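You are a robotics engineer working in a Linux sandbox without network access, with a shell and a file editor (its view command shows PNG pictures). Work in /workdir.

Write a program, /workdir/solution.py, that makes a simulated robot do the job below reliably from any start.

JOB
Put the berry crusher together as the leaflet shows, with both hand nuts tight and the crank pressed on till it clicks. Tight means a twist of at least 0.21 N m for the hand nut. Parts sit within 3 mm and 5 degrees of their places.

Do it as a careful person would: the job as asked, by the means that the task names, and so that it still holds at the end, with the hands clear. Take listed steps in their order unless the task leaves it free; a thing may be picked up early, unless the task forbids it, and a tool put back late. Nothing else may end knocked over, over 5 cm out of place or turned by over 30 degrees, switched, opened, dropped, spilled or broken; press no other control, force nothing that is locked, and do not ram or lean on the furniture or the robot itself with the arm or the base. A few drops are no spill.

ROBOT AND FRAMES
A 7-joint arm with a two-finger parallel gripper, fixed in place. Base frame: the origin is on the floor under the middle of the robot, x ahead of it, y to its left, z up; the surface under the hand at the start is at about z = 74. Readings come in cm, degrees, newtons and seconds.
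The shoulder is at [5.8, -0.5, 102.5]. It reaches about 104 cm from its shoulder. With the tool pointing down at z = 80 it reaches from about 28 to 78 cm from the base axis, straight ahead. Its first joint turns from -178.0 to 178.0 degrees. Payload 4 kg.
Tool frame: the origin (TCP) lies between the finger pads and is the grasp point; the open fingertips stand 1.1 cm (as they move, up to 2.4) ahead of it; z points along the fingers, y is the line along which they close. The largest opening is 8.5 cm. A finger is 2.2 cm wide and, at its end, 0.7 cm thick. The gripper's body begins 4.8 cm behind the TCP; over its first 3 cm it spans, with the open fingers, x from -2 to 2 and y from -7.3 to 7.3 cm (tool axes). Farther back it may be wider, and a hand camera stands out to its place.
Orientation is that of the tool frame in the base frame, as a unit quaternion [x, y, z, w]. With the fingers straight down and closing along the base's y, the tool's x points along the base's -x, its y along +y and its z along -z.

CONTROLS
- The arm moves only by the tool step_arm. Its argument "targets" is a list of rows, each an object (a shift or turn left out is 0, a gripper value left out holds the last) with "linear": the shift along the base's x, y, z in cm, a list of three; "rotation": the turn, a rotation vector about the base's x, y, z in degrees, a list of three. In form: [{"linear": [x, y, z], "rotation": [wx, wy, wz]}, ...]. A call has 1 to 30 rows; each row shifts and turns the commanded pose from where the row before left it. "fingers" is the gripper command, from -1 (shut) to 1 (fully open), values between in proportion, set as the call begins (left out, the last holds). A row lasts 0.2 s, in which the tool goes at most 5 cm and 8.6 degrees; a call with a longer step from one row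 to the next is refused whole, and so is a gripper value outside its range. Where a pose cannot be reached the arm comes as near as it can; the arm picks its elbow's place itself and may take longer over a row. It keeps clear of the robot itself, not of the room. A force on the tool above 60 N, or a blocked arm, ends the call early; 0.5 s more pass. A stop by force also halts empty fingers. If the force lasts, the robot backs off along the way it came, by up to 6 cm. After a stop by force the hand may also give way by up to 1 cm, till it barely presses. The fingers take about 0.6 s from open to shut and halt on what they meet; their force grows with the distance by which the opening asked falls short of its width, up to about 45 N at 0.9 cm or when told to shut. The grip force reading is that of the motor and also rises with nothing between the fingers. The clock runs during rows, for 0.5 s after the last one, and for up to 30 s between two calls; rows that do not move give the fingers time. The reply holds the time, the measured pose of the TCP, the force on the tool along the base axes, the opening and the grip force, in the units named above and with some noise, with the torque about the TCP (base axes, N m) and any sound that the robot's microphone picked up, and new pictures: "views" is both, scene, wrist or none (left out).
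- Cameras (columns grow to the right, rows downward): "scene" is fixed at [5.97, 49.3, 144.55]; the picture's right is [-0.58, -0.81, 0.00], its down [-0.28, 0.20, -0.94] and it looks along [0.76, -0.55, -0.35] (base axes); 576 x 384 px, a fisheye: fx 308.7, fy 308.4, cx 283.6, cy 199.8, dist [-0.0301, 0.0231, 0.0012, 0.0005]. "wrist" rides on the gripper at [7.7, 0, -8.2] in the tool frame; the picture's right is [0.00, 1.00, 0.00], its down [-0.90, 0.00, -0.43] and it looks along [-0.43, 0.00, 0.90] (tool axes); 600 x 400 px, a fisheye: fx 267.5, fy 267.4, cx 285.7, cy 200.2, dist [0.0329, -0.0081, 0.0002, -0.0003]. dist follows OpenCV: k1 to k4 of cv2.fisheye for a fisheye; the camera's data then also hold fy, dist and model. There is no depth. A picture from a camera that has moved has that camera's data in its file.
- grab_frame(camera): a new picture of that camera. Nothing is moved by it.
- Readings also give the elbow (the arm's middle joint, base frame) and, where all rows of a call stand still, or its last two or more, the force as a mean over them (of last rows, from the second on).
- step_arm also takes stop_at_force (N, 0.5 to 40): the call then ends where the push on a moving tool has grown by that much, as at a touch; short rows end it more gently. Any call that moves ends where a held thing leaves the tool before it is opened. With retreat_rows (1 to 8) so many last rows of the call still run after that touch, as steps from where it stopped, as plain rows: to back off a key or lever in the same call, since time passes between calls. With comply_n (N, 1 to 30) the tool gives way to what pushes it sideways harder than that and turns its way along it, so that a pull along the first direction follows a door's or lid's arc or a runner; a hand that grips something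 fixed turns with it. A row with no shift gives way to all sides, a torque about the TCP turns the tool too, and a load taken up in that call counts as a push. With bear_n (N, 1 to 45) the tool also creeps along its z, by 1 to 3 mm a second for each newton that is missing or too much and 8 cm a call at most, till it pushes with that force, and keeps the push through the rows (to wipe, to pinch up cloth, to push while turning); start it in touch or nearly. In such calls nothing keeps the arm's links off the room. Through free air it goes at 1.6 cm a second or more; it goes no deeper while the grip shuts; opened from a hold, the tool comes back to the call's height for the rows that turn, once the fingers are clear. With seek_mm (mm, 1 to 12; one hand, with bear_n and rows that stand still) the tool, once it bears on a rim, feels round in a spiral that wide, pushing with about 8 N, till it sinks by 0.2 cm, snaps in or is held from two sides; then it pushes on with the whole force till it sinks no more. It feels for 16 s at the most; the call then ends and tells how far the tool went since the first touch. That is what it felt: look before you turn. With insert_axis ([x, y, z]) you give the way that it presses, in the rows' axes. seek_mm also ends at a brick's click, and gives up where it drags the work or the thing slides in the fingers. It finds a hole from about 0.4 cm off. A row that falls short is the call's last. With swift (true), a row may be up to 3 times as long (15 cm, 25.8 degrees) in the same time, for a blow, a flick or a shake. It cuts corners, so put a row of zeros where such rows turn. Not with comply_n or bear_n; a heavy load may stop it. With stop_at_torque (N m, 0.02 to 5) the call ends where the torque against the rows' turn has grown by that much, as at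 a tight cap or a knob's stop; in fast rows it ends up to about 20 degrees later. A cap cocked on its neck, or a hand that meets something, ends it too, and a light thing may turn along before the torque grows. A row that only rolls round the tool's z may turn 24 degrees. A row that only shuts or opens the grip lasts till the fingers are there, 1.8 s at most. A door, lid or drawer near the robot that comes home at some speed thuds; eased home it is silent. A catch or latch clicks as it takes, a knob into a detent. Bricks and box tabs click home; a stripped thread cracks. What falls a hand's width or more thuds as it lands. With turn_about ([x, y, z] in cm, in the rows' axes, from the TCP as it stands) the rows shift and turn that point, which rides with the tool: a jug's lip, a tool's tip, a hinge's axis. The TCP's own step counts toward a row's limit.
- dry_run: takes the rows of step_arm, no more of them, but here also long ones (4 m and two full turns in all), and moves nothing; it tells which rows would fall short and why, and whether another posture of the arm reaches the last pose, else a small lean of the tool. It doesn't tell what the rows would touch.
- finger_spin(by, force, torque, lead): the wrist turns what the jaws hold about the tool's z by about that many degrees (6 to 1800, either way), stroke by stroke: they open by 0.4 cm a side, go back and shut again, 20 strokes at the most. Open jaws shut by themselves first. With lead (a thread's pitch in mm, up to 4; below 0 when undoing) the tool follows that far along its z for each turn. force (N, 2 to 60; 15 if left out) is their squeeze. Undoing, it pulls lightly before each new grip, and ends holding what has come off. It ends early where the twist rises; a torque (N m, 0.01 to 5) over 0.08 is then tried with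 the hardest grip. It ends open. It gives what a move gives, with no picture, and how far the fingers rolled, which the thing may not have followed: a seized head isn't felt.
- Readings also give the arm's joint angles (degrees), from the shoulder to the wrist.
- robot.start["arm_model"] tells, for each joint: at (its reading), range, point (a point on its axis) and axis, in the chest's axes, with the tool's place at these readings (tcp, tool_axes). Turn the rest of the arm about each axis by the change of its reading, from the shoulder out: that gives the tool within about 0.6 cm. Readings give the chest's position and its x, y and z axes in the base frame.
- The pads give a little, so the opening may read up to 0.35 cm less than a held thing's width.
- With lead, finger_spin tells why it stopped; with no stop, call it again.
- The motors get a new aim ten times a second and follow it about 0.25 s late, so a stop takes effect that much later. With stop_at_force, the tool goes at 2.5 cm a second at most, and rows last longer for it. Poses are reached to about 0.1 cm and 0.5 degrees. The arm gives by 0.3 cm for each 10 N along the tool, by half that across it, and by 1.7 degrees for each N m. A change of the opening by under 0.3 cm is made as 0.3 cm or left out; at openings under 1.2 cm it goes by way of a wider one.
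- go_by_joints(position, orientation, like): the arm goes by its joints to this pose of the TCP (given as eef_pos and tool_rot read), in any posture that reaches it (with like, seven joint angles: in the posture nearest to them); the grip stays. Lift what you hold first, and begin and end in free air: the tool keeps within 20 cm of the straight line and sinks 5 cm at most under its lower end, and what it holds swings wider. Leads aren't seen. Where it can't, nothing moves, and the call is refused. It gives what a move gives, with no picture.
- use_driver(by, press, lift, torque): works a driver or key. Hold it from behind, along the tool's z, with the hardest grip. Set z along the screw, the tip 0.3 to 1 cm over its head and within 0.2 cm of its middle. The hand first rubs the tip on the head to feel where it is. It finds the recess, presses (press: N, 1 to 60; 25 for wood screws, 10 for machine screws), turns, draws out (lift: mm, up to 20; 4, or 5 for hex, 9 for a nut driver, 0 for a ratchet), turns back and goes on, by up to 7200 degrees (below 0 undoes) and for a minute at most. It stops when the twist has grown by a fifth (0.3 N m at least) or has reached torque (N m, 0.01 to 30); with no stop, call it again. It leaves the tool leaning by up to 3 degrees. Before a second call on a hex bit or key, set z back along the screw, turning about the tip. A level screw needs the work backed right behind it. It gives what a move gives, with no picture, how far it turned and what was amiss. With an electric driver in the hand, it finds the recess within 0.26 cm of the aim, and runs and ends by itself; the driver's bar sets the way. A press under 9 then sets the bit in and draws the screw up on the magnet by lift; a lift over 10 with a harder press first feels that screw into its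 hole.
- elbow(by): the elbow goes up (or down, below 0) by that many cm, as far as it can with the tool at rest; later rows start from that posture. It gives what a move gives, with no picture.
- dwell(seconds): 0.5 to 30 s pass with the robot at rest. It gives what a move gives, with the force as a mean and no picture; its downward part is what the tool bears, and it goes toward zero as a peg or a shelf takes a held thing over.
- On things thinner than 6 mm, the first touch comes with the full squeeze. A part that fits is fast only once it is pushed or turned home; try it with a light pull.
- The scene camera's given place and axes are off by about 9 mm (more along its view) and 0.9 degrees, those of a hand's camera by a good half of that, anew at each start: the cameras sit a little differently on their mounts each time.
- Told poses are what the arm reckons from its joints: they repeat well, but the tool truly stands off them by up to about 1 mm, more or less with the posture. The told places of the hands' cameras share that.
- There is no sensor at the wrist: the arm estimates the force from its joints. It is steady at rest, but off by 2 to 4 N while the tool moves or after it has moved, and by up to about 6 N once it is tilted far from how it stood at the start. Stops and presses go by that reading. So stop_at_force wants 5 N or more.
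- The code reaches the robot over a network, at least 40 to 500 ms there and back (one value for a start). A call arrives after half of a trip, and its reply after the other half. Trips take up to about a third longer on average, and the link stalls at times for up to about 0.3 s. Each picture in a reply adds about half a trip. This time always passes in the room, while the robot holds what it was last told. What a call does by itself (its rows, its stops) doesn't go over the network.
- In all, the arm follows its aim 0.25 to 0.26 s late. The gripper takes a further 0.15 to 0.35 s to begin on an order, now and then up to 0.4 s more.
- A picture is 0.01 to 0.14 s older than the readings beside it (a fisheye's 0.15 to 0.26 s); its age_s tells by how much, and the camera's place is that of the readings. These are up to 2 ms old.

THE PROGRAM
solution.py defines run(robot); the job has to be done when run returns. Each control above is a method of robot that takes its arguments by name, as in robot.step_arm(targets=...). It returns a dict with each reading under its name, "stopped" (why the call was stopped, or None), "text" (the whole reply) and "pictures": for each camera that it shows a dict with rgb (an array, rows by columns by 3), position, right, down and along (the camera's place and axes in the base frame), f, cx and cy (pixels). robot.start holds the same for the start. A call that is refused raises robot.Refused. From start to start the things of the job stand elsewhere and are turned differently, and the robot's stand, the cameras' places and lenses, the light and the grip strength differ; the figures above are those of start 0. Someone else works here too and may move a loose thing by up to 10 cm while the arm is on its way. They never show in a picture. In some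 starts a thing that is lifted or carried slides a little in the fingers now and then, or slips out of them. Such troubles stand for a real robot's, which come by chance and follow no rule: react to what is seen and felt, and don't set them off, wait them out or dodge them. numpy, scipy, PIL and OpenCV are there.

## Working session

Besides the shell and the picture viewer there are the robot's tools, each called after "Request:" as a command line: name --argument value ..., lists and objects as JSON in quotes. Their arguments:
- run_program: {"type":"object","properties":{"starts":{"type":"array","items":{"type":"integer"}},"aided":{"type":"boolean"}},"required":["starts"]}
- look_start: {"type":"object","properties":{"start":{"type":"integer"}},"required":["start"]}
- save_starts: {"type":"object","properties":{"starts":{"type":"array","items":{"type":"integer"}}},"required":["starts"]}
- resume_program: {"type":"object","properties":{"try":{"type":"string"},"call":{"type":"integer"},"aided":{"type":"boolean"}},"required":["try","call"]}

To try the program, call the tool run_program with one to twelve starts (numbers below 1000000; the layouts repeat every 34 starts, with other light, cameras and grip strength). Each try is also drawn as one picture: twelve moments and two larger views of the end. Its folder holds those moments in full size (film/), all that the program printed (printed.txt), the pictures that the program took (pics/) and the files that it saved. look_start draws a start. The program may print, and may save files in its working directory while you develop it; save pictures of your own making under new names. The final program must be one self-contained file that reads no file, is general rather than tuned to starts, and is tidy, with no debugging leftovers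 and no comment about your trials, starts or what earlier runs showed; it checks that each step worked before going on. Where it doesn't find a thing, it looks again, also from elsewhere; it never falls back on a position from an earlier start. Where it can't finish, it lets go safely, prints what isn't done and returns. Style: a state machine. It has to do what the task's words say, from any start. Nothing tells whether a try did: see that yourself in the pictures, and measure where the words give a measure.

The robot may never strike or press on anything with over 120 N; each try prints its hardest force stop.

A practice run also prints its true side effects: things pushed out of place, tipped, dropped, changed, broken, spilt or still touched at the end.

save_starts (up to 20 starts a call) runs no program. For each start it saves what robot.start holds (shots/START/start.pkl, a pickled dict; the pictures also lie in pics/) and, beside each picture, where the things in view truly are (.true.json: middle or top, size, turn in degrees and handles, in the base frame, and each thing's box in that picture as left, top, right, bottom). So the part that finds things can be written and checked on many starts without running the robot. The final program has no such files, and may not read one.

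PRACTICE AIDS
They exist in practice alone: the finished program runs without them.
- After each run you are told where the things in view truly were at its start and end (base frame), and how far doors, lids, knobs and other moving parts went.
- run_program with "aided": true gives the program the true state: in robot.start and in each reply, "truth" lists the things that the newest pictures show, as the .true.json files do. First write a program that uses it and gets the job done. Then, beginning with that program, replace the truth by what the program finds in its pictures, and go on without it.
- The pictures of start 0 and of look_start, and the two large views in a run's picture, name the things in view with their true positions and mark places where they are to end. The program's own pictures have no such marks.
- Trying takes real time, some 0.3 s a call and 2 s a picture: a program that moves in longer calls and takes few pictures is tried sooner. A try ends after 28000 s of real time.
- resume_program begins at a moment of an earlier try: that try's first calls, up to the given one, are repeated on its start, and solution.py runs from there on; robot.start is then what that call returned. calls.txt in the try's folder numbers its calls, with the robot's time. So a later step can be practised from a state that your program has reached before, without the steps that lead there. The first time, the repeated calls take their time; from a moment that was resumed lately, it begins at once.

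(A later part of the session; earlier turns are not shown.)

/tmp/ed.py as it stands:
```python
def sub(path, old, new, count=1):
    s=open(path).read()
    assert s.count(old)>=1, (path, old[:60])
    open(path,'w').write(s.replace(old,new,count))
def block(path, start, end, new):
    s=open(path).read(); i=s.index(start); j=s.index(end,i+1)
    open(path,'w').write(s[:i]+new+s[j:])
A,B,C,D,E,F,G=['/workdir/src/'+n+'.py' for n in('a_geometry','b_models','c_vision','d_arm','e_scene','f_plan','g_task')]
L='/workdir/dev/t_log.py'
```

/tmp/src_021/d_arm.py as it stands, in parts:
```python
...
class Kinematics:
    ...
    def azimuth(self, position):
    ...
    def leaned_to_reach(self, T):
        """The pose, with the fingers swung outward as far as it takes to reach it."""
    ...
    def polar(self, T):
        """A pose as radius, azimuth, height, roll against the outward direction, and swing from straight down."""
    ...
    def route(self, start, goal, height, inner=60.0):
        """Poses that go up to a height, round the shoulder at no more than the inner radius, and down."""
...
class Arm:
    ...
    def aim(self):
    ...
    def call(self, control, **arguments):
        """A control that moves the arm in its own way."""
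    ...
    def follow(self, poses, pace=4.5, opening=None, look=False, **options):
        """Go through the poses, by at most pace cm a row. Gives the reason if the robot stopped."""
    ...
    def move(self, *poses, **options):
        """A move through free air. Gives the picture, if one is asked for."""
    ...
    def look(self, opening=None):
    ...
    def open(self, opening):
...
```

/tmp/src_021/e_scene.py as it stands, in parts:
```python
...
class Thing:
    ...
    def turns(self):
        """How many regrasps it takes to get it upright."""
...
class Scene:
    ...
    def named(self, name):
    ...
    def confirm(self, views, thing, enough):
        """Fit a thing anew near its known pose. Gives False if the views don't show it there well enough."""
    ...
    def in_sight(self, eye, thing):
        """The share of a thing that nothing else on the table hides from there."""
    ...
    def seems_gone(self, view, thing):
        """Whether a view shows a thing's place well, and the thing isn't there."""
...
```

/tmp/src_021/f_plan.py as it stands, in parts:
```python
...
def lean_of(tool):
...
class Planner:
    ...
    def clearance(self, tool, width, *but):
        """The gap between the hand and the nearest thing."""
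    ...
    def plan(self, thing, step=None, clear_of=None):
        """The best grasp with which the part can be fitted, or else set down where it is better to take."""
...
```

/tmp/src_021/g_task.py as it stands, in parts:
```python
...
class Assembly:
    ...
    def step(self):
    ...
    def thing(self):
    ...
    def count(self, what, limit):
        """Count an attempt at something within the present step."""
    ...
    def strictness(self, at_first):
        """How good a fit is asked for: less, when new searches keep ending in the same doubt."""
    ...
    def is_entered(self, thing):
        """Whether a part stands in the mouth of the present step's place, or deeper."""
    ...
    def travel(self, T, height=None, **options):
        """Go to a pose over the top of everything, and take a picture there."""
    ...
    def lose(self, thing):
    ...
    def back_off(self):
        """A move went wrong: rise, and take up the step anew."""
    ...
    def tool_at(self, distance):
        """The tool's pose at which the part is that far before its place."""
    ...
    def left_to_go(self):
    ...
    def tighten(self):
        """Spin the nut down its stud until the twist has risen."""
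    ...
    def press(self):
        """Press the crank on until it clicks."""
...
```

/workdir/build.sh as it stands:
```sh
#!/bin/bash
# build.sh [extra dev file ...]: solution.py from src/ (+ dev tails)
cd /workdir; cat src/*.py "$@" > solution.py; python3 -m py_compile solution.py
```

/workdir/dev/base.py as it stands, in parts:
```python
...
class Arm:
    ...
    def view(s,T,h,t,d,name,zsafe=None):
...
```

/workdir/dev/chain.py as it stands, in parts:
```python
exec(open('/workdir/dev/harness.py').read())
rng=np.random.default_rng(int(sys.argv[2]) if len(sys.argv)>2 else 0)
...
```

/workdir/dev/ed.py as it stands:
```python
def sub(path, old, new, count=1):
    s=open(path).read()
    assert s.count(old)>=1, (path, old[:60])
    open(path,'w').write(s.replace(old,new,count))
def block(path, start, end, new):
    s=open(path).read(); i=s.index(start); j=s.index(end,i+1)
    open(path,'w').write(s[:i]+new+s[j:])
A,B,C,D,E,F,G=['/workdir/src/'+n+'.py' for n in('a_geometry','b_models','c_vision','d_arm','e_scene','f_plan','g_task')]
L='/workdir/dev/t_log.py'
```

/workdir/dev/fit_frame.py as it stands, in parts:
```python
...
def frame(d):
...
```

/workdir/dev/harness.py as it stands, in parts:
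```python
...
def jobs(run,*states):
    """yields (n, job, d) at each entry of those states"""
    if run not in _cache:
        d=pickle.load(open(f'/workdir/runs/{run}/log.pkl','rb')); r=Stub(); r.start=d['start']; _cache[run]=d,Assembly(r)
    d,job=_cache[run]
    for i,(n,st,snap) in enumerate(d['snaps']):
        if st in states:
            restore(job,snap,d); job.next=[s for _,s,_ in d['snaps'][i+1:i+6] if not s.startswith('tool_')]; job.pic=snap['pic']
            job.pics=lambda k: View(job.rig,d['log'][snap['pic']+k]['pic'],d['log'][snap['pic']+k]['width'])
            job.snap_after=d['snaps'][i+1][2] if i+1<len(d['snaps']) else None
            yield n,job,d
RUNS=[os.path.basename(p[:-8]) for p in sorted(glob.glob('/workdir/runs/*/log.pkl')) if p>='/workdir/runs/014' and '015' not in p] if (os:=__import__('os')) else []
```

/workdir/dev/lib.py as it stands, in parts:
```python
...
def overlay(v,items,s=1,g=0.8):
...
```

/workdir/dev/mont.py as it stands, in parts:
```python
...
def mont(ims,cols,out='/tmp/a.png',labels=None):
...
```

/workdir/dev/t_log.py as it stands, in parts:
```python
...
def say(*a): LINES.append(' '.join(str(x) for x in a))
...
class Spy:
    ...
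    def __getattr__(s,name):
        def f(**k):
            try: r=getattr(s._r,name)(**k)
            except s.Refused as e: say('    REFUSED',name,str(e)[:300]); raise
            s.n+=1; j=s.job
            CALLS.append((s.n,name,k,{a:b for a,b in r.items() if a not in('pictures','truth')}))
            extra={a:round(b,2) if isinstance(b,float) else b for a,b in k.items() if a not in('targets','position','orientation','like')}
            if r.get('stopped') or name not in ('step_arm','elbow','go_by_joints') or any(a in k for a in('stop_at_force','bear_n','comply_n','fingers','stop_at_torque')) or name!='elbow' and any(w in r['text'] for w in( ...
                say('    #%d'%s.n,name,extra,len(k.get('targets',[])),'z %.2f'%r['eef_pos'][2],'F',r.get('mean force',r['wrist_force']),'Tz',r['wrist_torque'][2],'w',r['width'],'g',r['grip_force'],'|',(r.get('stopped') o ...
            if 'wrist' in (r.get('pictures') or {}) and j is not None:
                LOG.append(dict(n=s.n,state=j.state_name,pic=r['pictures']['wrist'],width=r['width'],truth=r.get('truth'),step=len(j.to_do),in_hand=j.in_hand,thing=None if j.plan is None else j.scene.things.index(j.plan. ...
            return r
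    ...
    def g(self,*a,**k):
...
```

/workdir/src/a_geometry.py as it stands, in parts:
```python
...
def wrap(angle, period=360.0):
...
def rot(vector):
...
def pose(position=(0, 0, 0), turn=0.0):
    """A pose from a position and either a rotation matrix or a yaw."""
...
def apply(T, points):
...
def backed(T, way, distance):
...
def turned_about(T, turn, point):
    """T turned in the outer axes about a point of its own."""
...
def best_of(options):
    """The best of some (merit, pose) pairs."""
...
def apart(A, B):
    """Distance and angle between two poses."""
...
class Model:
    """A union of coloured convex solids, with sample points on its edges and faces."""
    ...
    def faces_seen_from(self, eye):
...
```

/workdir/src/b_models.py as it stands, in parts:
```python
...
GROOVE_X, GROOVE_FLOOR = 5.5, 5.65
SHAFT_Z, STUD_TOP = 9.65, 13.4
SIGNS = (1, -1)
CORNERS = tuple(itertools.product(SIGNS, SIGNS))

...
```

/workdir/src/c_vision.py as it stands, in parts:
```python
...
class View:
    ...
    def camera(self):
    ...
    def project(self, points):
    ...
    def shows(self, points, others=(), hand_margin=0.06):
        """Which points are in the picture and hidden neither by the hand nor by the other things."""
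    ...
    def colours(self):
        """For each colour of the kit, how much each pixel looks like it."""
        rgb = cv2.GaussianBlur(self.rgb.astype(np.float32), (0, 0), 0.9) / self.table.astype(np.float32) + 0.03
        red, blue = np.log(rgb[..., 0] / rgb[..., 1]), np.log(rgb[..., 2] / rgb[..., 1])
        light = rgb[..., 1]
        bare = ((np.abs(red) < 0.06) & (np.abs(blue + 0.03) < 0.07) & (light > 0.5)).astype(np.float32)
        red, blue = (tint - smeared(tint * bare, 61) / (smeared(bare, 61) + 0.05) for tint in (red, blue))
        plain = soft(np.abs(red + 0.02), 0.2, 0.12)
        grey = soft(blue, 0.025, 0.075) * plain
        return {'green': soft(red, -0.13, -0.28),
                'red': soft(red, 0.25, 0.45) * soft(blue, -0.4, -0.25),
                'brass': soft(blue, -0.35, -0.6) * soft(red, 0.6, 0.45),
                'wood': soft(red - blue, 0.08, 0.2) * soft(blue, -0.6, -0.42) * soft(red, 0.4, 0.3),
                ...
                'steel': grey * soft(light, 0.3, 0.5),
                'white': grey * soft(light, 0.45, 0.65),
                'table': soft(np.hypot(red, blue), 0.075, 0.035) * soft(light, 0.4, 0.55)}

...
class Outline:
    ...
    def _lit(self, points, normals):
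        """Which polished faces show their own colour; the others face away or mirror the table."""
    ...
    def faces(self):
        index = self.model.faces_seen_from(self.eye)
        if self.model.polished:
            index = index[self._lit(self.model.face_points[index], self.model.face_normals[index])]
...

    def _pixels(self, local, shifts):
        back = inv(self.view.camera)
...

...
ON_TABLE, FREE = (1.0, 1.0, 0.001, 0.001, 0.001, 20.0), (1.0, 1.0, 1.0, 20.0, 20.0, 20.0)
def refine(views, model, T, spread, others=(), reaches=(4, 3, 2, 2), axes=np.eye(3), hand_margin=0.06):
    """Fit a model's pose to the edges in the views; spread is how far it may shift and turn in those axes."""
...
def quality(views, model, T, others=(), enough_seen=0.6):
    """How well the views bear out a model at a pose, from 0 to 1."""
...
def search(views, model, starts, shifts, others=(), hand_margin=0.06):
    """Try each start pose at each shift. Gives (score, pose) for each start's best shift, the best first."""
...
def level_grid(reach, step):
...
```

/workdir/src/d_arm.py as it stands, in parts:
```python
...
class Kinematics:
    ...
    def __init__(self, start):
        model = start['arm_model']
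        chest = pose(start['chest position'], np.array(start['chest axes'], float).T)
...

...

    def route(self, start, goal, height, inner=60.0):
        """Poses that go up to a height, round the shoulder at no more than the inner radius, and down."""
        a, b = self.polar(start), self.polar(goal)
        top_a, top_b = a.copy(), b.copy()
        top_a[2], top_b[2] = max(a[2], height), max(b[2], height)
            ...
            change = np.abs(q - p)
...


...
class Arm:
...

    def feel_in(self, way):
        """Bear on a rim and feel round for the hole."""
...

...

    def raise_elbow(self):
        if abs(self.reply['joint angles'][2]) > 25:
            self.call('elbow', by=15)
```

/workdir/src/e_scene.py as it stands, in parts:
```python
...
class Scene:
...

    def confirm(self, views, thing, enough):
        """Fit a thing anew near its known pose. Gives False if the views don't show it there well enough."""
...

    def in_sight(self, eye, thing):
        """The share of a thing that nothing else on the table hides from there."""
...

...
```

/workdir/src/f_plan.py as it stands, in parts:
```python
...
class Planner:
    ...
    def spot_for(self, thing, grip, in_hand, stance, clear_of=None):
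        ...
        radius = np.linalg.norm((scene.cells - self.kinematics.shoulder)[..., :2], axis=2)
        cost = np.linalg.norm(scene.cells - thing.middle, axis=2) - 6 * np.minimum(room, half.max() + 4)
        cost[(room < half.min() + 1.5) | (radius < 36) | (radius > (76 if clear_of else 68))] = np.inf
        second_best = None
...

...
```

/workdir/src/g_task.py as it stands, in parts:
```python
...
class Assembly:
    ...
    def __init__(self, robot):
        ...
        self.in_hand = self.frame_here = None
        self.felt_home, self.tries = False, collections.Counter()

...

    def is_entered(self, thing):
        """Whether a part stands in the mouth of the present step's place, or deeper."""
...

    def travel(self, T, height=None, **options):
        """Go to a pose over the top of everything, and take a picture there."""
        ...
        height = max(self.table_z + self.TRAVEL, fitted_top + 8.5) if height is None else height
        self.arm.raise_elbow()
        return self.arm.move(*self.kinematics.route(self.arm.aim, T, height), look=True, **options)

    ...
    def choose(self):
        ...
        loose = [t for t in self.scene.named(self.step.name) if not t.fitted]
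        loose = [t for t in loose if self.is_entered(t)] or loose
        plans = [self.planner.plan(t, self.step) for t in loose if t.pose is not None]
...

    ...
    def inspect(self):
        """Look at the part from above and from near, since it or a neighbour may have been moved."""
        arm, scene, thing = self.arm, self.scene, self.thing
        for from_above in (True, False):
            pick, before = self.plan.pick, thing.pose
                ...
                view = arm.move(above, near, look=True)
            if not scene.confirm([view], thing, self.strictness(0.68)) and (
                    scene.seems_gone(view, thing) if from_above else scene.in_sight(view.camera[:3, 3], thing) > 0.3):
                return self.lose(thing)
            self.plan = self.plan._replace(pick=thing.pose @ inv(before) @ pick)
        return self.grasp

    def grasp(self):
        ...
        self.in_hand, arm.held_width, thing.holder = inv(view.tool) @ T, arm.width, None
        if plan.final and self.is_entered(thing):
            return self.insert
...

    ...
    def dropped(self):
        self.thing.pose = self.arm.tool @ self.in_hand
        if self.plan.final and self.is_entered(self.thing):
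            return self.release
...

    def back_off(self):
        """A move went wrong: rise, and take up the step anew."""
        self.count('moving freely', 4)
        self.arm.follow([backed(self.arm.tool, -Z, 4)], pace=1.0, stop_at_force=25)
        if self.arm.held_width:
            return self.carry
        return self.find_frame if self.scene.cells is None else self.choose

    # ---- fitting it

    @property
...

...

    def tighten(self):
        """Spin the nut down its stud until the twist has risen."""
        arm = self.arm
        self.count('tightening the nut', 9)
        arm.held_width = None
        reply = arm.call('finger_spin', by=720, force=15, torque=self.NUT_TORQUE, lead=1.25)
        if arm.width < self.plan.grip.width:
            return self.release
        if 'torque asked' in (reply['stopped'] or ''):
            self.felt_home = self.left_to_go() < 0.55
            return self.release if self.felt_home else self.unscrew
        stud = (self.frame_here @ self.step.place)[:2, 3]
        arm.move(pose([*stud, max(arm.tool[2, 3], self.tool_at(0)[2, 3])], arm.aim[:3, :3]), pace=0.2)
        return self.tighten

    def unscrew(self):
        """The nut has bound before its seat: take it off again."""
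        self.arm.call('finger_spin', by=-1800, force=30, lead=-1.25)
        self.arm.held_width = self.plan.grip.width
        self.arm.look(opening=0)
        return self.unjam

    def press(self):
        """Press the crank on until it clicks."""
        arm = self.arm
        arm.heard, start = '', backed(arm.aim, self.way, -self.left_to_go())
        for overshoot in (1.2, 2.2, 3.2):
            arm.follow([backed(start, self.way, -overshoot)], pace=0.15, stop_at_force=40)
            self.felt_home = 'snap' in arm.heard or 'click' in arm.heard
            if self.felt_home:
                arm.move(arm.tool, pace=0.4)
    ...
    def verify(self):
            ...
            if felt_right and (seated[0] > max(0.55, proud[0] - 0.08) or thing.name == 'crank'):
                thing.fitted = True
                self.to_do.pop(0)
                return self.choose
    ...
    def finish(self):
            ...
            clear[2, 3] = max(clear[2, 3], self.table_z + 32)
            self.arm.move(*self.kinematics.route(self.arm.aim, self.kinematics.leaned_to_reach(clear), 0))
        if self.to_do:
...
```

View /tmp/a.png

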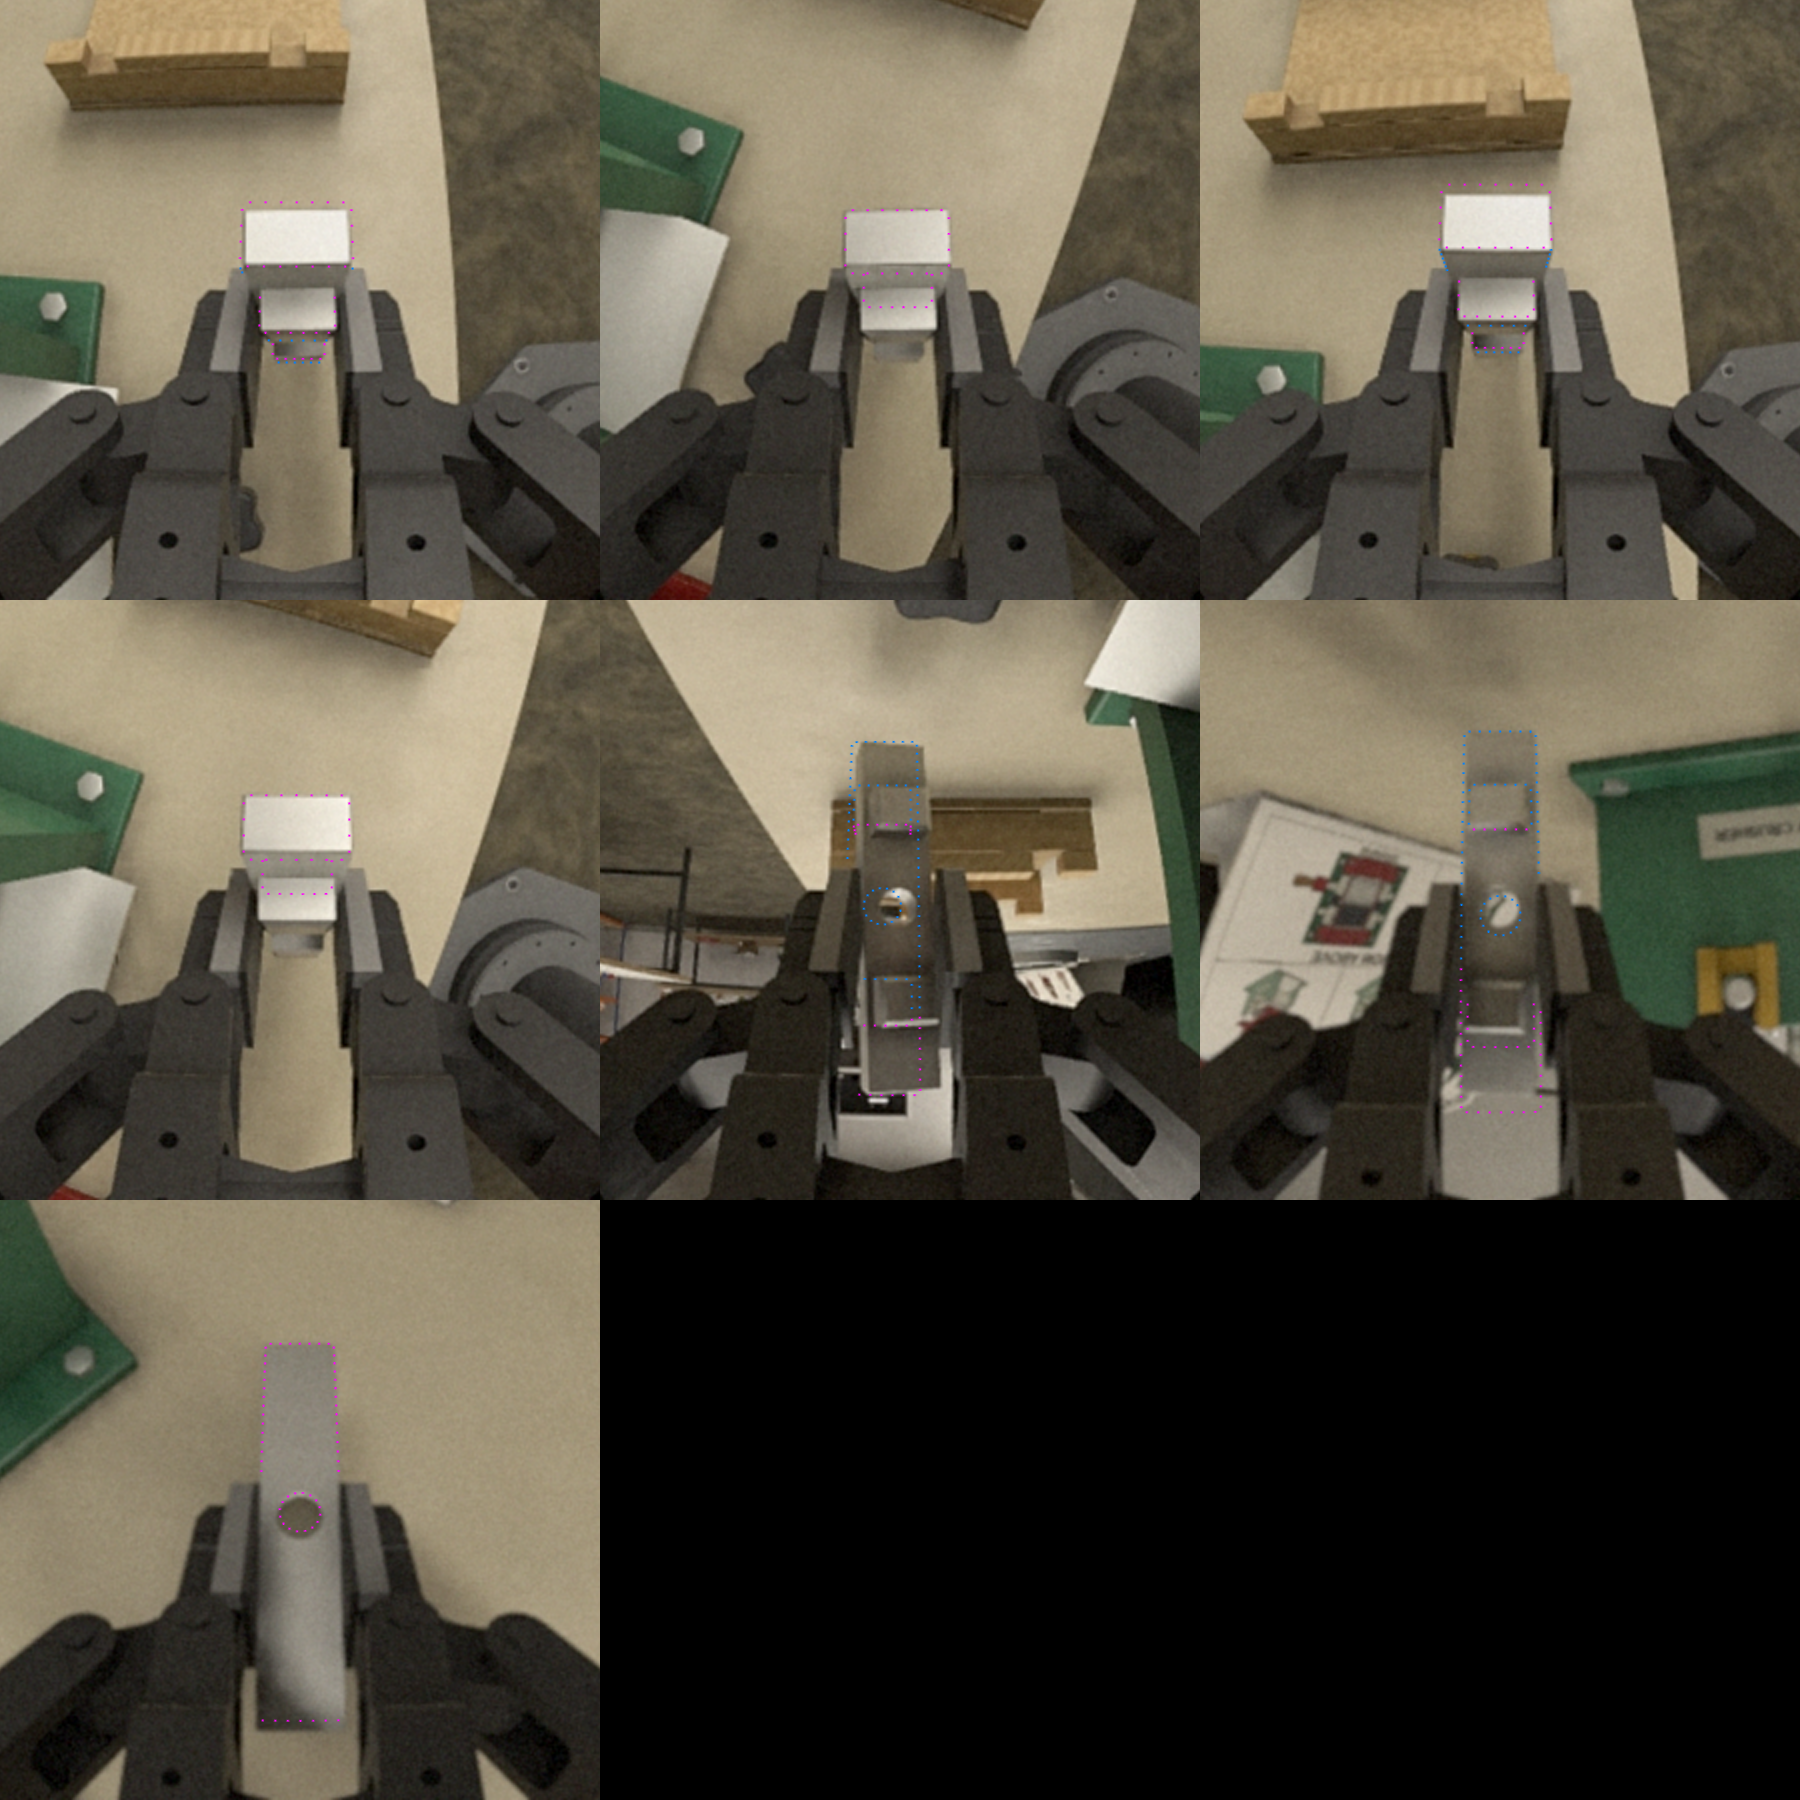

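```bash
cd /workdir && cat > /tmp/t8.py <<'E'
exec(open('/workdir/dev/harness.py').read())
for run in RUNS:
    d=pickle.load(open(f'/workdir/runs/{run}/log.pkl','rb')); calls=d['calls']; lifts=0; out=[]; g=None
    if d['start']['t']>0 or run[:3] in('018','020'): continue
    for i,(n,name,k,r) in enumerate(calls):
        if k.get('fingers')==-1.0 and r['width']>0.2: lifts+=1; g=r
        if r.get('stopped') and 'held thing' in r['stopped']:
            out.append('lift %d w%.1f up %.1f side %.1f dt %.1f'%(lifts,g['width'],r['eef_pos'][2]-g['eef_pos'][2],np.linalg.norm(np.subtract(r['eef_pos'],g['eef_pos'])[:2]),r['t']-g['t']))
    print(run,lifts,'grip',max(r['grip_force'] for *_,r in calls),out)
print([ (k,v) for k,v in [c for c in calls if c[1]=='finger_spin'][-1][3].items() if k not in ('text',)][-8:])
print(d['start']['arm_model']['range'])
E
python3 /tmp/t8.py
```

```text
014_start2 4 grip 32.4 []
014_start9 12 grip 29.7 []
016_start1 13 grip 34.7 []
016_start13 9 grip 28.4 ['lift 2 w2.0 up 3.6 side 0.0 dt 1.6']
016_start23 9 grip 39.6 []
016_start5 14 grip 36.2 []
017_start35 7 grip 32.5 ['lift 3 w2.0 up 13.1 side 0.1 dt 2.9']
017_start47 17 grip 34.5 []
019_start37 11 grip 42.3 ['lift 4 w2.0 up 12.7 side 0.0 dt 3.3']
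019_start38 10 grip 37.3 []
019_start41 10 grip 44.5 []
019_start44 15 grip 38.5 []
019_start45 4 grip 36.3 ['lift 4 w2.0 up 13.2 side 0.0 dt 6.6']
019_start46 11 grip 37.4 []
019_start59 10 grip 34.4 []
019_start60 10 grip 34.3 []
021_start48 16 grip 30.3 ['lift 1 w2.0 up 4.0 side 0.1 dt 1.9', 'lift 4 w2.0 up 4.0 side 0.0 dt 1.8', 'lift 12 w1.8 up 4.0 side 0.1 dt 1.8', 'lift 16 w1.8 up 16.0 side 3.1 dt 4.9']
021_start49 14 grip 33.4 []
021_start51 16 grip 41.4 []
021_start52 18 grip 39.5 ['lift 13 w1.8 up 14.8 side 0.0 dt 3.2', 'lift 18 w2.6 up 3.5 side 0.3 dt 5.4']
021_start53 16 grip 39.5 ['lift 16 w2.6 up 8.7 side 0.6 dt 15.1']
021_start78 16 grip 33.4 []
[('width', 3.87), ('grip_force', 0.0), ('joint angles', [5.8, 36.4, 5.8, 82.6, -2.5, 60.3, -22.6]), ('elbow', [30.91, 2.0, 136.3]), ('chest position', [0.0, -0.01, 102.48]), ('chest axes', [[1.0, 0.0, 0.0], [0.0, 1.0, 0.0], [0.0, 0.0, 1.0]]), ('fingers rolled', 11.0), ('strokes', 2)]
[[-175.0, 175.0], [-126.0, 126.0], [-175.0, 175.0], [2.0, 145.0], [-175.0, 175.0], [-117.0, 117.0], [-175.0, 175.0]]
```

```bash
cd /workdir && cat > /tmp/e2.py <<'E'
exec(open('/workdir/dev/ed.py').read())
block(E,'    def confirm(self','    def in_sight','''    def confirm(self, views, thing, enough, widely=True):
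        """Fit a thing anew at or near its known pose. Gives False if the views don't show it there well enough."""
        others = self.others(thing, near=thing.middle, within=10)
        T = refine(views, thing.model, thing.pose, ON_TABLE, others, reaches=(3, 2, 2))
        options = [(quality(views, thing.model, T, others, enough_seen=0.3), T)]
        doubt = max(0.15, 0.6 * (1 - options[0][0])) if options[0][0] > enough else 0.07
        starts = [turned_about(thing.pose, rot(Z * yaw), thing.model.centre) for yaw in range(-9, 10, 3) if widely]
        for _, T in search(views, thing.model, starts, level_grid(2, 0.1), others)[:3]:
            T = refine(views, thing.model, T, ON_TABLE, others)
            options.append((quality(views, thing.model, T, others) - doubt, T))
        fit, T = best_of(options)
        if fit > enough:
            thing.pose = T
        return fit > enough

''')
sub(G,'''        arm, scene, thing = self.arm, self.scene, self.thing
        for from_above in (True, False):''','''        arm, scene, thing, seen = self.arm, self.scene, self.thing, False
        for from_above in (True, False):''')
sub(G,'''            if not scene.confirm([view], thing, self.strictness(0.68)) and (
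                    scene.seems_gone(view, thing) if from_above else scene.in_sight(view.camera[:3, 3], thing) > 0.3):
                return self.lose(thing)
''','''            seen = scene.confirm([view], thing, self.strictness(0.6 if seen else 0.68), widely=not seen)
            if not seen and (scene.seems_gone(view, thing) if from_above
                             else scene.in_sight(view.camera[:3, 3], thing) > 0.3):
                return self.lose(thing)
''')
# nut
sub(B,'SHAFT_Z, STUD_TOP = 9.65, 13.4\n','SHAFT_Z, STUD_TOP = 9.65, 13.4\nTHREAD_PITCH, THREAD_TURNS = 0.125, 6\n')
block(G,'    def tighten(self):','    def press(self):','''    def tighten(self):
        """Spin the nut down its stud until the twist has risen."""
        arm = self.arm
        self.count('tightening the nut', 12)
        arm.held_width = None
        reply = arm.call('finger_spin', by=720, force=15, torque=self.NUT_TORQUE, lead=10 * THREAD_PITCH)
        self.nut_turns += reply['fingers rolled'] / 360
        if arm.width < self.plan.grip.width:
            return self.release
        if 'torque asked' in (reply['stopped'] or ''):
            self.felt_home = self.nut_turns > THREAD_TURNS - 2 or self.left_to_go() < 0.4
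            return self.release if self.felt_home else self.unscrew
        left = min(self.left_to_go(), (THREAD_TURNS - self.nut_turns) * THREAD_PITCH)
        stud = (self.frame_here @ self.step.place)[:2, 3]
        arm.move(pose([*stud, self.tool_at(max(left, 0))[2, 3]], arm.aim[:3, :3]), pace=0.2)
        return self.tighten

    def unscrew(self):
        """The nut has bound before its seat: take it off again."""
        arm = self.arm
        self.count('unscrewing the nut', 6)
        arm.call('finger_spin', by=-720, force=30, lead=-10 * THREAD_PITCH)
        if arm.width > self.plan.grip.width + 0.3:
            return self.unscrew
        arm.look(opening=0)
        arm.held_width, self.nut_turns = self.plan.grip.width, 0
        arm.move(backed(arm.tool, -Z, 3), pace=0.5)
        return self.set_aside

''')
sub(G,"self.felt_home, self.tries = False, collections.Counter()","self.felt_home, self.nut_turns, self.tries = False, 0, collections.Counter()")
sub(G,'''                thing.fitted = True
''','''                thing.fitted, self.nut_turns = True, 0
''')
# entered / back off
block(G,'    def is_entered(self','    def travel(','''    def is_entered(self, T):
        """Whether a part at this pose stands in the mouth of the present step's place, or deeper."""
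        return T is not None and apart(T, self.scene.frame.pose @ self.step.place)[0] < self.step.entry + 1

''')
sub(G,'self.is_entered(t)]','self.is_entered(t.pose)]')
sub(G,'self.is_entered(thing):','self.is_entered(thing.pose):')
sub(G,'self.is_entered(self.thing):','self.is_entered(self.thing.pose):')
block(G,'    def back_off(self):','    # ---- fitting it','''    def back_off(self):
        """A move went wrong: rise, and take up the step anew. A part that sticks in its place is let go."""
        arm = self.arm
        self.count('moving freely', 4)
        stuck = arm.follow([backed(arm.tool, -Z, 4)], pace=1.0, stop_at_force=25)
        if arm.held_width:
            return self.release if stuck and self.is_entered(arm.tool @ self.in_hand) else self.carry
        return self.find_frame if self.scene.cells is None else self.choose

''')
# route with the wrist's real roll
sub(D,'''    def route(self, start, goal, height, inner=60.0):
        """Poses that go up to a height, round the shoulder at no more than the inner radius, and down."""
        a, b = self.polar(start), self.polar(goal)
''','''    def route(self, start, roll, goal, height, inner=60.0):
        """Poses that go up to a height, round the shoulder at no more than the inner radius, and down.
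        roll is the last joint's angle at the start."""
        a, b = self.polar(start), self.polar(goal)
        a[3] = roll + wrap(a[3] - roll)
''')
sub(D,'''    def feel_in(self, way):''','''    def travel(self, T, height, **options):
        """Go to a pose by way of a height."""
        if abs(self.reply['joint angles'][2]) > 25:
            self.call('elbow', by=15)
        return self.move(*self.kinematics.route(self.aim, self.reply['joint angles'][6], T, height), **options)

    def feel_in(self, way):''')
sub(D,'''
    def raise_elbow(self):
        if abs(self.reply['joint angles'][2]) > 25:
            self.call('elbow', by=15)
''','')
sub(G,'''        self.arm.raise_elbow()
        return self.arm.move(*self.kinematics.route(self.arm.aim, T, height), look=True, **options)''','''        return self.arm.travel(T, height, look=True, **options)''')
sub(G,'''self.arm.move(*self.kinematics.route(self.arm.aim, self.kinematics.leaned_to_reach(clear), 0))''','''self.arm.travel(self.kinematics.leaned_to_reach(clear), 0)''')
# keep set-down spots off the table's edge
sub(F,'''        cost = np.linalg.norm(scene.cells - thing.middle, axis=2) - 6 * np.minimum(room, half.max() + 4)
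''','''        inland = cv2.distanceTransform(scene.top.astype(np.uint8), cv2.DIST_L2, 5) * scene.CELL
        cost = np.linalg.norm(scene.cells - thing.middle, axis=2)
        cost -= 6 * np.minimum(room, half.max() + 4) + 3 * np.minimum(inland, 12)
''')
E
python3 /tmp/e2.py && ./build.sh dev/t_log.py && cat > /tmp/t9.py <<'E'
exec(open('/workdir/dev/harness.py').read())
import collections
res=collections.defaultdict(list)
for run in [r for r in RUNS if r>='017']:
  for n,job,d in jobs(run,'inspect'):
    t=job.thing; sc=job.scene
    if t.name not in('board','keeper') or job.pic+2>=len(d['log']) or d['log'][job.pic+2]['state']!='inspect': continue
    P=t.pose; a=sc.confirm([job.pics(1)],t,0.68); P1=t.pose; o=sc.others(t,near=t.middle,within=10); qa=quality([job.pics(1)],t.model,t.pose,o,0.3)
    b=sc.confirm([job.pics(2)],t,0.6 if a else 0.68,widely=not a); qb=quality([job.pics(2)],t.model,t.pose,o,0.3)
    res[t.name].append('%s#%d %.2f %.2f d%.2f %.2f'%(run[-2:],n,qa,qb,apart(P,P1)[0],apart(P1,t.pose)[0])+('' if a and b else ' **%d%d'%(a,b)))
for k,v in res.items(): print(k,' | '.join(v))
E
python3 /tmp/t9.py
```

```text
board 47#71 1.00 0.90 d0.04 0.09 | 47#83 1.00 1.00 d0.00 0.01 | 37#83 0.85 0.83 d0.11 0.22 | 37#94 0.90 0.80 d0.18 0.06 | 38#60 0.87 0.80 d0.08 0.00 | 38#71 0.90 0.85 d0.02 0.14 | 41#63 0.90 0.86 d0.09 0.09 | 41#74 0.96 0.87 d0.12 0.04 | 44#59 0.77 0.90 d0.21 0.04 | 44#75 0.81 0.97 d0.15 0.03 | 44#98 0.81 0.84 d0.17 0.09 | 44#114 1.00 0.99 d0.02 0.08 | 44#126 1.00 0.99 d0.21 0.07 | 44#139 0.82 0.86 d0.37 0.10 | 44#151 0.95 0.98 d0.27 0.08 | 46#61 0.96 0.88 d0.02 0.04 | 46#70 0.76 0.73 d0.05 0.02 | 46#82 0.99 0.88 d0.33 0.01 | 59#64 0.99 0.91 d0.07 0.14 | 59#75 0.98 0.88 d0.12 0.06 | 60#59 0.88 0.88 d0.09 0.06 | 60#70 0.90 0.88 d0.10 0.03 | 48#95 0.94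 0.87 d0.05 0.04 | 48#107 0.98 0.88 d0.11 0.05 | 49#75 0.95 0.87 d0.06 0.06 | 49#87 0.87 0.88 d0.04 0.08 | 51#72 0.83 0.87 d0.14 0.08 | 51#85 0.90 0.88 d0.05 0.00 | 51#104 0.98 0.87 d1.77 0.06 | 52#84 0.93 0.80 d0.05 0.06 | 52#96 0.85 0.79 d0.05 0.07 | 52#123 0.95 0.82 d1.49 0.08 | 53#69 0.92 0.87 d0.07 0.09 | 53#81 1.00 0.99 d0.04 0.24 | 78#59 0.86 0.84 d0.04 0.09 | 78#73 0.85 0.84 d0.03 0.05
keeper 47#123 0.98 0.99 d0.03 0.04 | 47#134 0.98 0.98 d0.05 0.05 | 37#129 0.98 0.97 d0.10 0.12 | 37#161 0.98 0.98 d0.11 0.09 | 38#105 0.98 0.97 d0.06 0.10 | 38#117 0.98 0.93 d0.05 0.17 | 41#107 0.83 0.79 d0.10 0.10 | 41#118 0.97 0.97 d0.06 0.12 | 44#192 0.97 0.98 d0.09 0.04 | 44#203 0.97 0.99 d0.03 0.05 | 46#117 0.99 0.99 d0.02 0.01 | 46#128 0.99 0.99 d0.05 0.05 | 59#109 0.98 0.98 d0.01 0.07 | 59#120 0.97 0.98 d0.04 0.05 | 60#103 0.97 0.98 d0.04 0.04 | 60#114 0.97 0.98 d0.10 0.06 | 48#142 0.97 0.98 d0.07 0.05 | 48#153 0.97 0.98 d0.04 0.10 | 48#165 0.85 0.81 d0.15 0.05 | 48#179 0.18 0.48 d0.00 0.00 **00 | 48#188 0.90 0.76 d0.15 0.05 | 48#201 0.12 0.12 d0.00 0.00 **00 | 48#210 0.44 0.39 d0.00 0.00 **00 | 48#224 0.76 0.82 d0.03 0.20 | 48#237 0.92 0.27 d0.55 0.00 **10 | 49#121 0.97 0.98 d0.17 0.06 | 49#132 0.97 0.98 d0.06 0.05 | 51#139 0.97 0.97 d0.07 0.11 | 51#151 0.97 0.97 d0.11 0.04 | 52#158 0.98 0.97 d0.03 0.07 | 52#169 0.99 0.97 d0.04 0.06 | 52#183 0.92 0.75 d0.13 0.05 | 52#197 0.89 0.82 d0.06 0.10 | 52#211 0.84 0.67 d0.13 0.11 | 52#224 0.96 0.91 d0.24 0.58 | 52#237 0.99 0.98 d0.13 0.04 | 53#118 0.97 0.98 d0.10 0.13 | 53#129 0.98 0.97 d0.02 0.12 | 78#121 0.97 0.97 d0.04 0.03 | 78#132 0.98 0.98 d0.05 0.02
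```

```bash
cd /workdir && cat > /tmp/t10.py <<'E'
exec(open('/workdir/dev/harness.py').read())
ims=[]
for run,N in (('021_start48',237),('021_start52',224)):
  for n,job,d in jobs(run,'inspect'):
    if n!=N: continue
    t=job.thing; sc=job.scene; P=t.pose; print(P[:3,3],P[:3,0])
    def crop(v,T):
        uv=np.clip((v.project(apply(T,t.model.centre))*3).astype(int),[300,250],[1500,950]); return overlay(v,[(t.model,T)],3)[uv[1]-250:uv[1]+250,uv[0]-300:uv[0]+300]
    a=sc.confirm([job.pics(1)],t,0.68); ims.append(crop(job.pics(1),t.pose)); ims.append(crop(job.pics(2),t.pose)); print(t.pose[:3,3],t.pose[:3,0])
    sc.confirm([job.pics(2)],t,0.1,False); ims.append(crop(job.pics(2),t.pose)); print(t.pose[:3,3],t.pose[:3,0])
mont(ims,3)
E
python3 /tmp/t10.py
```

```text
[ 48.81  -13.995  78.65 ] [1.    0.013 0.   ]
[ 49.334 -13.815  78.65 ] [ 0.981 -0.192  0.   ]
[ 49.42  -13.672  78.65 ] [ 0.983 -0.186 -0.   ]
[ 61.608 -25.883  78.574] [-0.913  0.408  0.   ]
[ 61.835 -25.797  78.574] [-0.946  0.325 -0.   ]
[ 61.803 -26.374  78.575] [-0.968  0.249 -0.   ]
```

View /tmp/a.png

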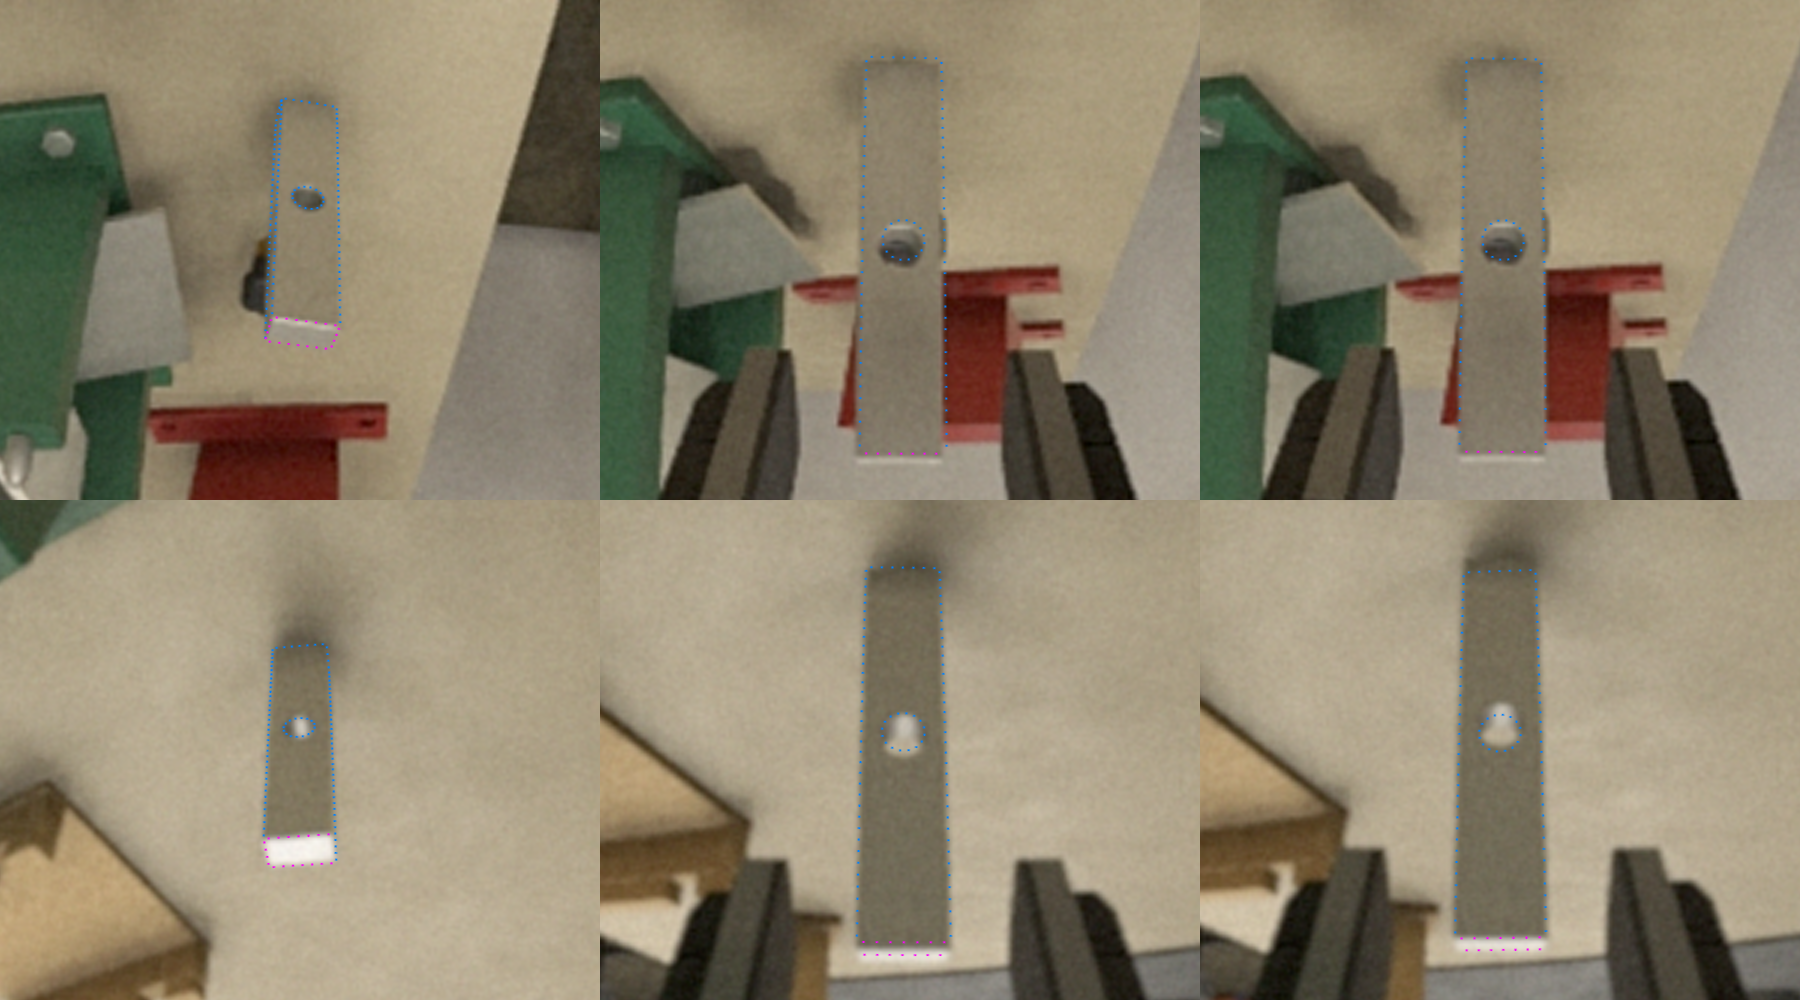

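```bash
cd /workdir && cat > /tmp/e3.py <<'E'
exec(open('/workdir/dev/ed.py').read())
block(C,'''        index = self.model.faces_seen_from(self.eye)
''','''    def _pixels(self''','''        model, index = self.model, self.model.faces_seen_from(self.eye)
        colours = model.face_colours[index]
        if model.polished:
            lit = self._lit(model.face_points[index], model.face_normals[index])
            keep = lit | (np.arange(len(index)) % 8 == 0)
            index, colours = index[keep], np.where(lit, colours, 'mirror')[keep]
        some = slice(None, None, len(index) // 100 + 1)
        points, colours = model.face_points[index[some]], colours[some]
        seen = self.view.shows(apply(self.T, points), *self.context)
        return points[seen], colours[seen]

''')
sub(C,"""                'white': grey""","""                'mirror': 0.5 + 0.5 * grey,
                'white': grey""")
sub(E,'''        T = refine(views, thing.model, thing.pose, ON_TABLE, others, reaches=(3, 2, 2))
''','''        spread = np.minimum(ON_TABLE, np.inf if widely else np.repeat([0.1, 2.0], 3))
        T = refine(views, thing.model, thing.pose, spread, others, reaches=(3, 2, 2))
''')
E
python3 /tmp/e3.py; python3 /tmp/t9.py | sed 's/ | /\n/g' | awk '$2<0.8||$3<0.8||$5>0.2' | tr '\n' '|'; python3 /tmp/t2.py
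```

```text
board 47#71 1.00 0.90 d0.04 0.09|44#59 0.77 0.90 d0.21 0.04|46#70 0.76 0.74 d0.05 0.02|52#96 0.85 0.78 d0.05 0.07|keeper 47#123 0.98 0.98 d0.03 0.04|41#107 0.83 0.79 d0.10 0.08|48#179 0.30 0.42 d0.00 0.00 **00|48#188 0.90 0.77 d0.15 0.04|48#201 0.26 0.43 d0.00 0.00 **00|48#210 0.44 0.39 d0.00 0.00 **00|48#224 0.75 0.82 d0.03 0.18|48#237 0.83 0.62 d0.55 0.05|52#183 0.92 0.75 d0.13 0.05|52#211 0.84 0.66 d0.13 0.10|52#224 0.89 0.64 d0.24 0.01|021_start52 180 [[0.37, 0.72], [0.26, 0.56], [0.39, 0.85], [0.79, 0.93]] free [0.8, 0.93] (array([-0.009, -0.002, -1.   ]), np.float64(-0.02))
021_start52 192 [[0.39, 0.73], [0.24, 0.47], [0.34, 0.89], [0.75, 0.93]] free [0.69, 0.92] (array([ 0.006,  0.   , -1.   ]), np.float64(-0.04))
021_start52 207 [[0.35, 0.77], [0.22, 0.58], [0.4, 0.87], [0.71, 0.91]] free [0.71, 0.91] (array([-0.001, -0.003, -1.   ]), np.float64(0.01))
021_start48 162 [[0.37, 0.73], [0.28, 0.56], [0.34, 0.87], [0.69, 0.93]] free [0.71, 0.95] (array([-0.005, -0.   , -1.   ]), np.float64(0.06))
021_start48 183 [[0.47, 0.74], [0.31, 0.53], [0.47, 0.86], [0.84, 0.9]] free [0.84, 0.94] (array([-0.017,  0.001, -1.   ]), np.float64(0.03))
021_start48 206 [[0.41, 0.77], [0.28, 0.46], [0.43, 0.86], [0.73, 0.88]] free [0.78, 0.9] (array([ 0.002,  0.007, -1.   ]), np.float64(0.04))
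021_start48 221 [[0.39, 0.78], [0.24, 0.55], [0.4, 0.86], [0.69, 0.9]] free [0.78, 0.94] (array([-0.011, -0.003, -1.   ]), np.float64(0.07))
```

```bash
cd /workdir && cat > /tmp/e4.py <<'E'
exec(open('/workdir/dev/ed.py').read())
block(E,'    def confirm(self','    def in_sight','''    def confirm(self, views, thing, enough, just_seen=False):
        """Fit a thing anew at or near its known pose. Gives False if the views don't show it there well enough."""
        others = self.others(thing, near=thing.middle, within=10)
        spread = np.minimum(ON_TABLE, np.repeat([0.1, 2.0], 3)) if just_seen else ON_TABLE
        T = refine(views, thing.model, thing.pose, spread, others, reaches=(3, 2, 2))
        options = [(quality(views, thing.model, T, others, enough_seen=0.3), T)]
        doubt = 0.3 if just_seen else max(0.15, 0.6 * (1 - options[0][0])) if options[0][0] > enough else 0.07
        starts = [turned_about(thing.pose, rot(Z * yaw), thing.model.centre) for yaw in range(-9, 10, 3)]
        for _, T in search(views, thing.model, starts, level_grid(2, 0.1), others)[:3]:
            T = refine(views, thing.model, T, ON_TABLE, others)
            options.append((quality(views, thing.model, T, others) - doubt, T))
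        fit, T = best_of(options)
        if fit > enough:
            thing.pose = T
        return fit > enough

''')
sub(G,"self.strictness(0.6 if seen else 0.68), widely=not seen)","self.strictness(0.56 if seen else 0.68), just_seen=seen)")
E
python3 /tmp/e4.py; sed -i 's/0.6 if a else 0.68,widely=not a/0.56 if a else 0.68,a/' /tmp/t9.py; python3 /tmp/t9.py | sed 's/ | /\n/g' | awk '$2<0.8||$3<0.8||$5>0.2' | tr '\n' '|'
cat > dev/t_drop.py <<'E'


# ===== development: provoke drops to practise the recovery (not part of the final program)
DROP={'bearing':4,'keeper':2}; KEEP=('bearing','keeper'); _dropped=set()
STEPS=tuple(s for s in STEPS if s.name in KEEP)
def _drop(job):
    t=job.thing; rng=np.random.default_rng(int(abs(job.scene.frame.pose[0,3])*1000)+len(_dropped))
    if not job.plan.final or (id(t) in _dropped) or sum(id(x) in _dropped for x in job.scene.named(t.name))>=DROP.get(t.name,0): return None
    _dropped.add(id(t)); arm=job.arm; T=backed(arm.tool,-Z,rng.choice([1,7])); a=rng.uniform(0,6.28)
    out=rot(Z*job.kinematics.azimuth(T[:3,3]))
    T=job.kinematics.leaned_to_reach(pose(T[:3,3],rot(out@np.array([rng.uniform(-30,30),-rng.uniform(0,30),0]))@T[:3,:3]))
    if job.planner.clearance(T,arm.width,t)<1: T=backed(arm.tool,-Z,8)
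    arm.move(T); arm.open(min(8.5,arm.width+1.5)); say('  PROVOKED',T[:3,3],round(lean_of(T))); raise Dropped
HOOKS['carry']=_drop
E
./build.sh dev/t_log.py dev/t_drop.py
```

```text
board 47#71 1.00 0.90 d0.04 0.09|44#59 0.77 0.90 d0.21 0.04|46#70 0.76 0.74 d0.05 0.02|52#96 0.85 0.78 d0.05 0.07|keeper 47#123 0.98 0.98 d0.03 0.04|41#107 0.83 0.79 d0.10 0.08|48#179 0.30 0.42 d0.00 0.00 **00|48#188 0.90 0.77 d0.15 0.04|48#201 0.26 0.43 d0.00 0.00 **00|48#210 0.44 0.39 d0.00 0.00 **00|48#224 0.75 0.82 d0.03 0.18|48#237 0.83 0.62 d0.55 0.05|52#183 0.92 0.75 d0.13 0.05|52#211 0.84 0.66 d0.13 0.10|52#224 0.89 0.64 d0.24 0.01|
```

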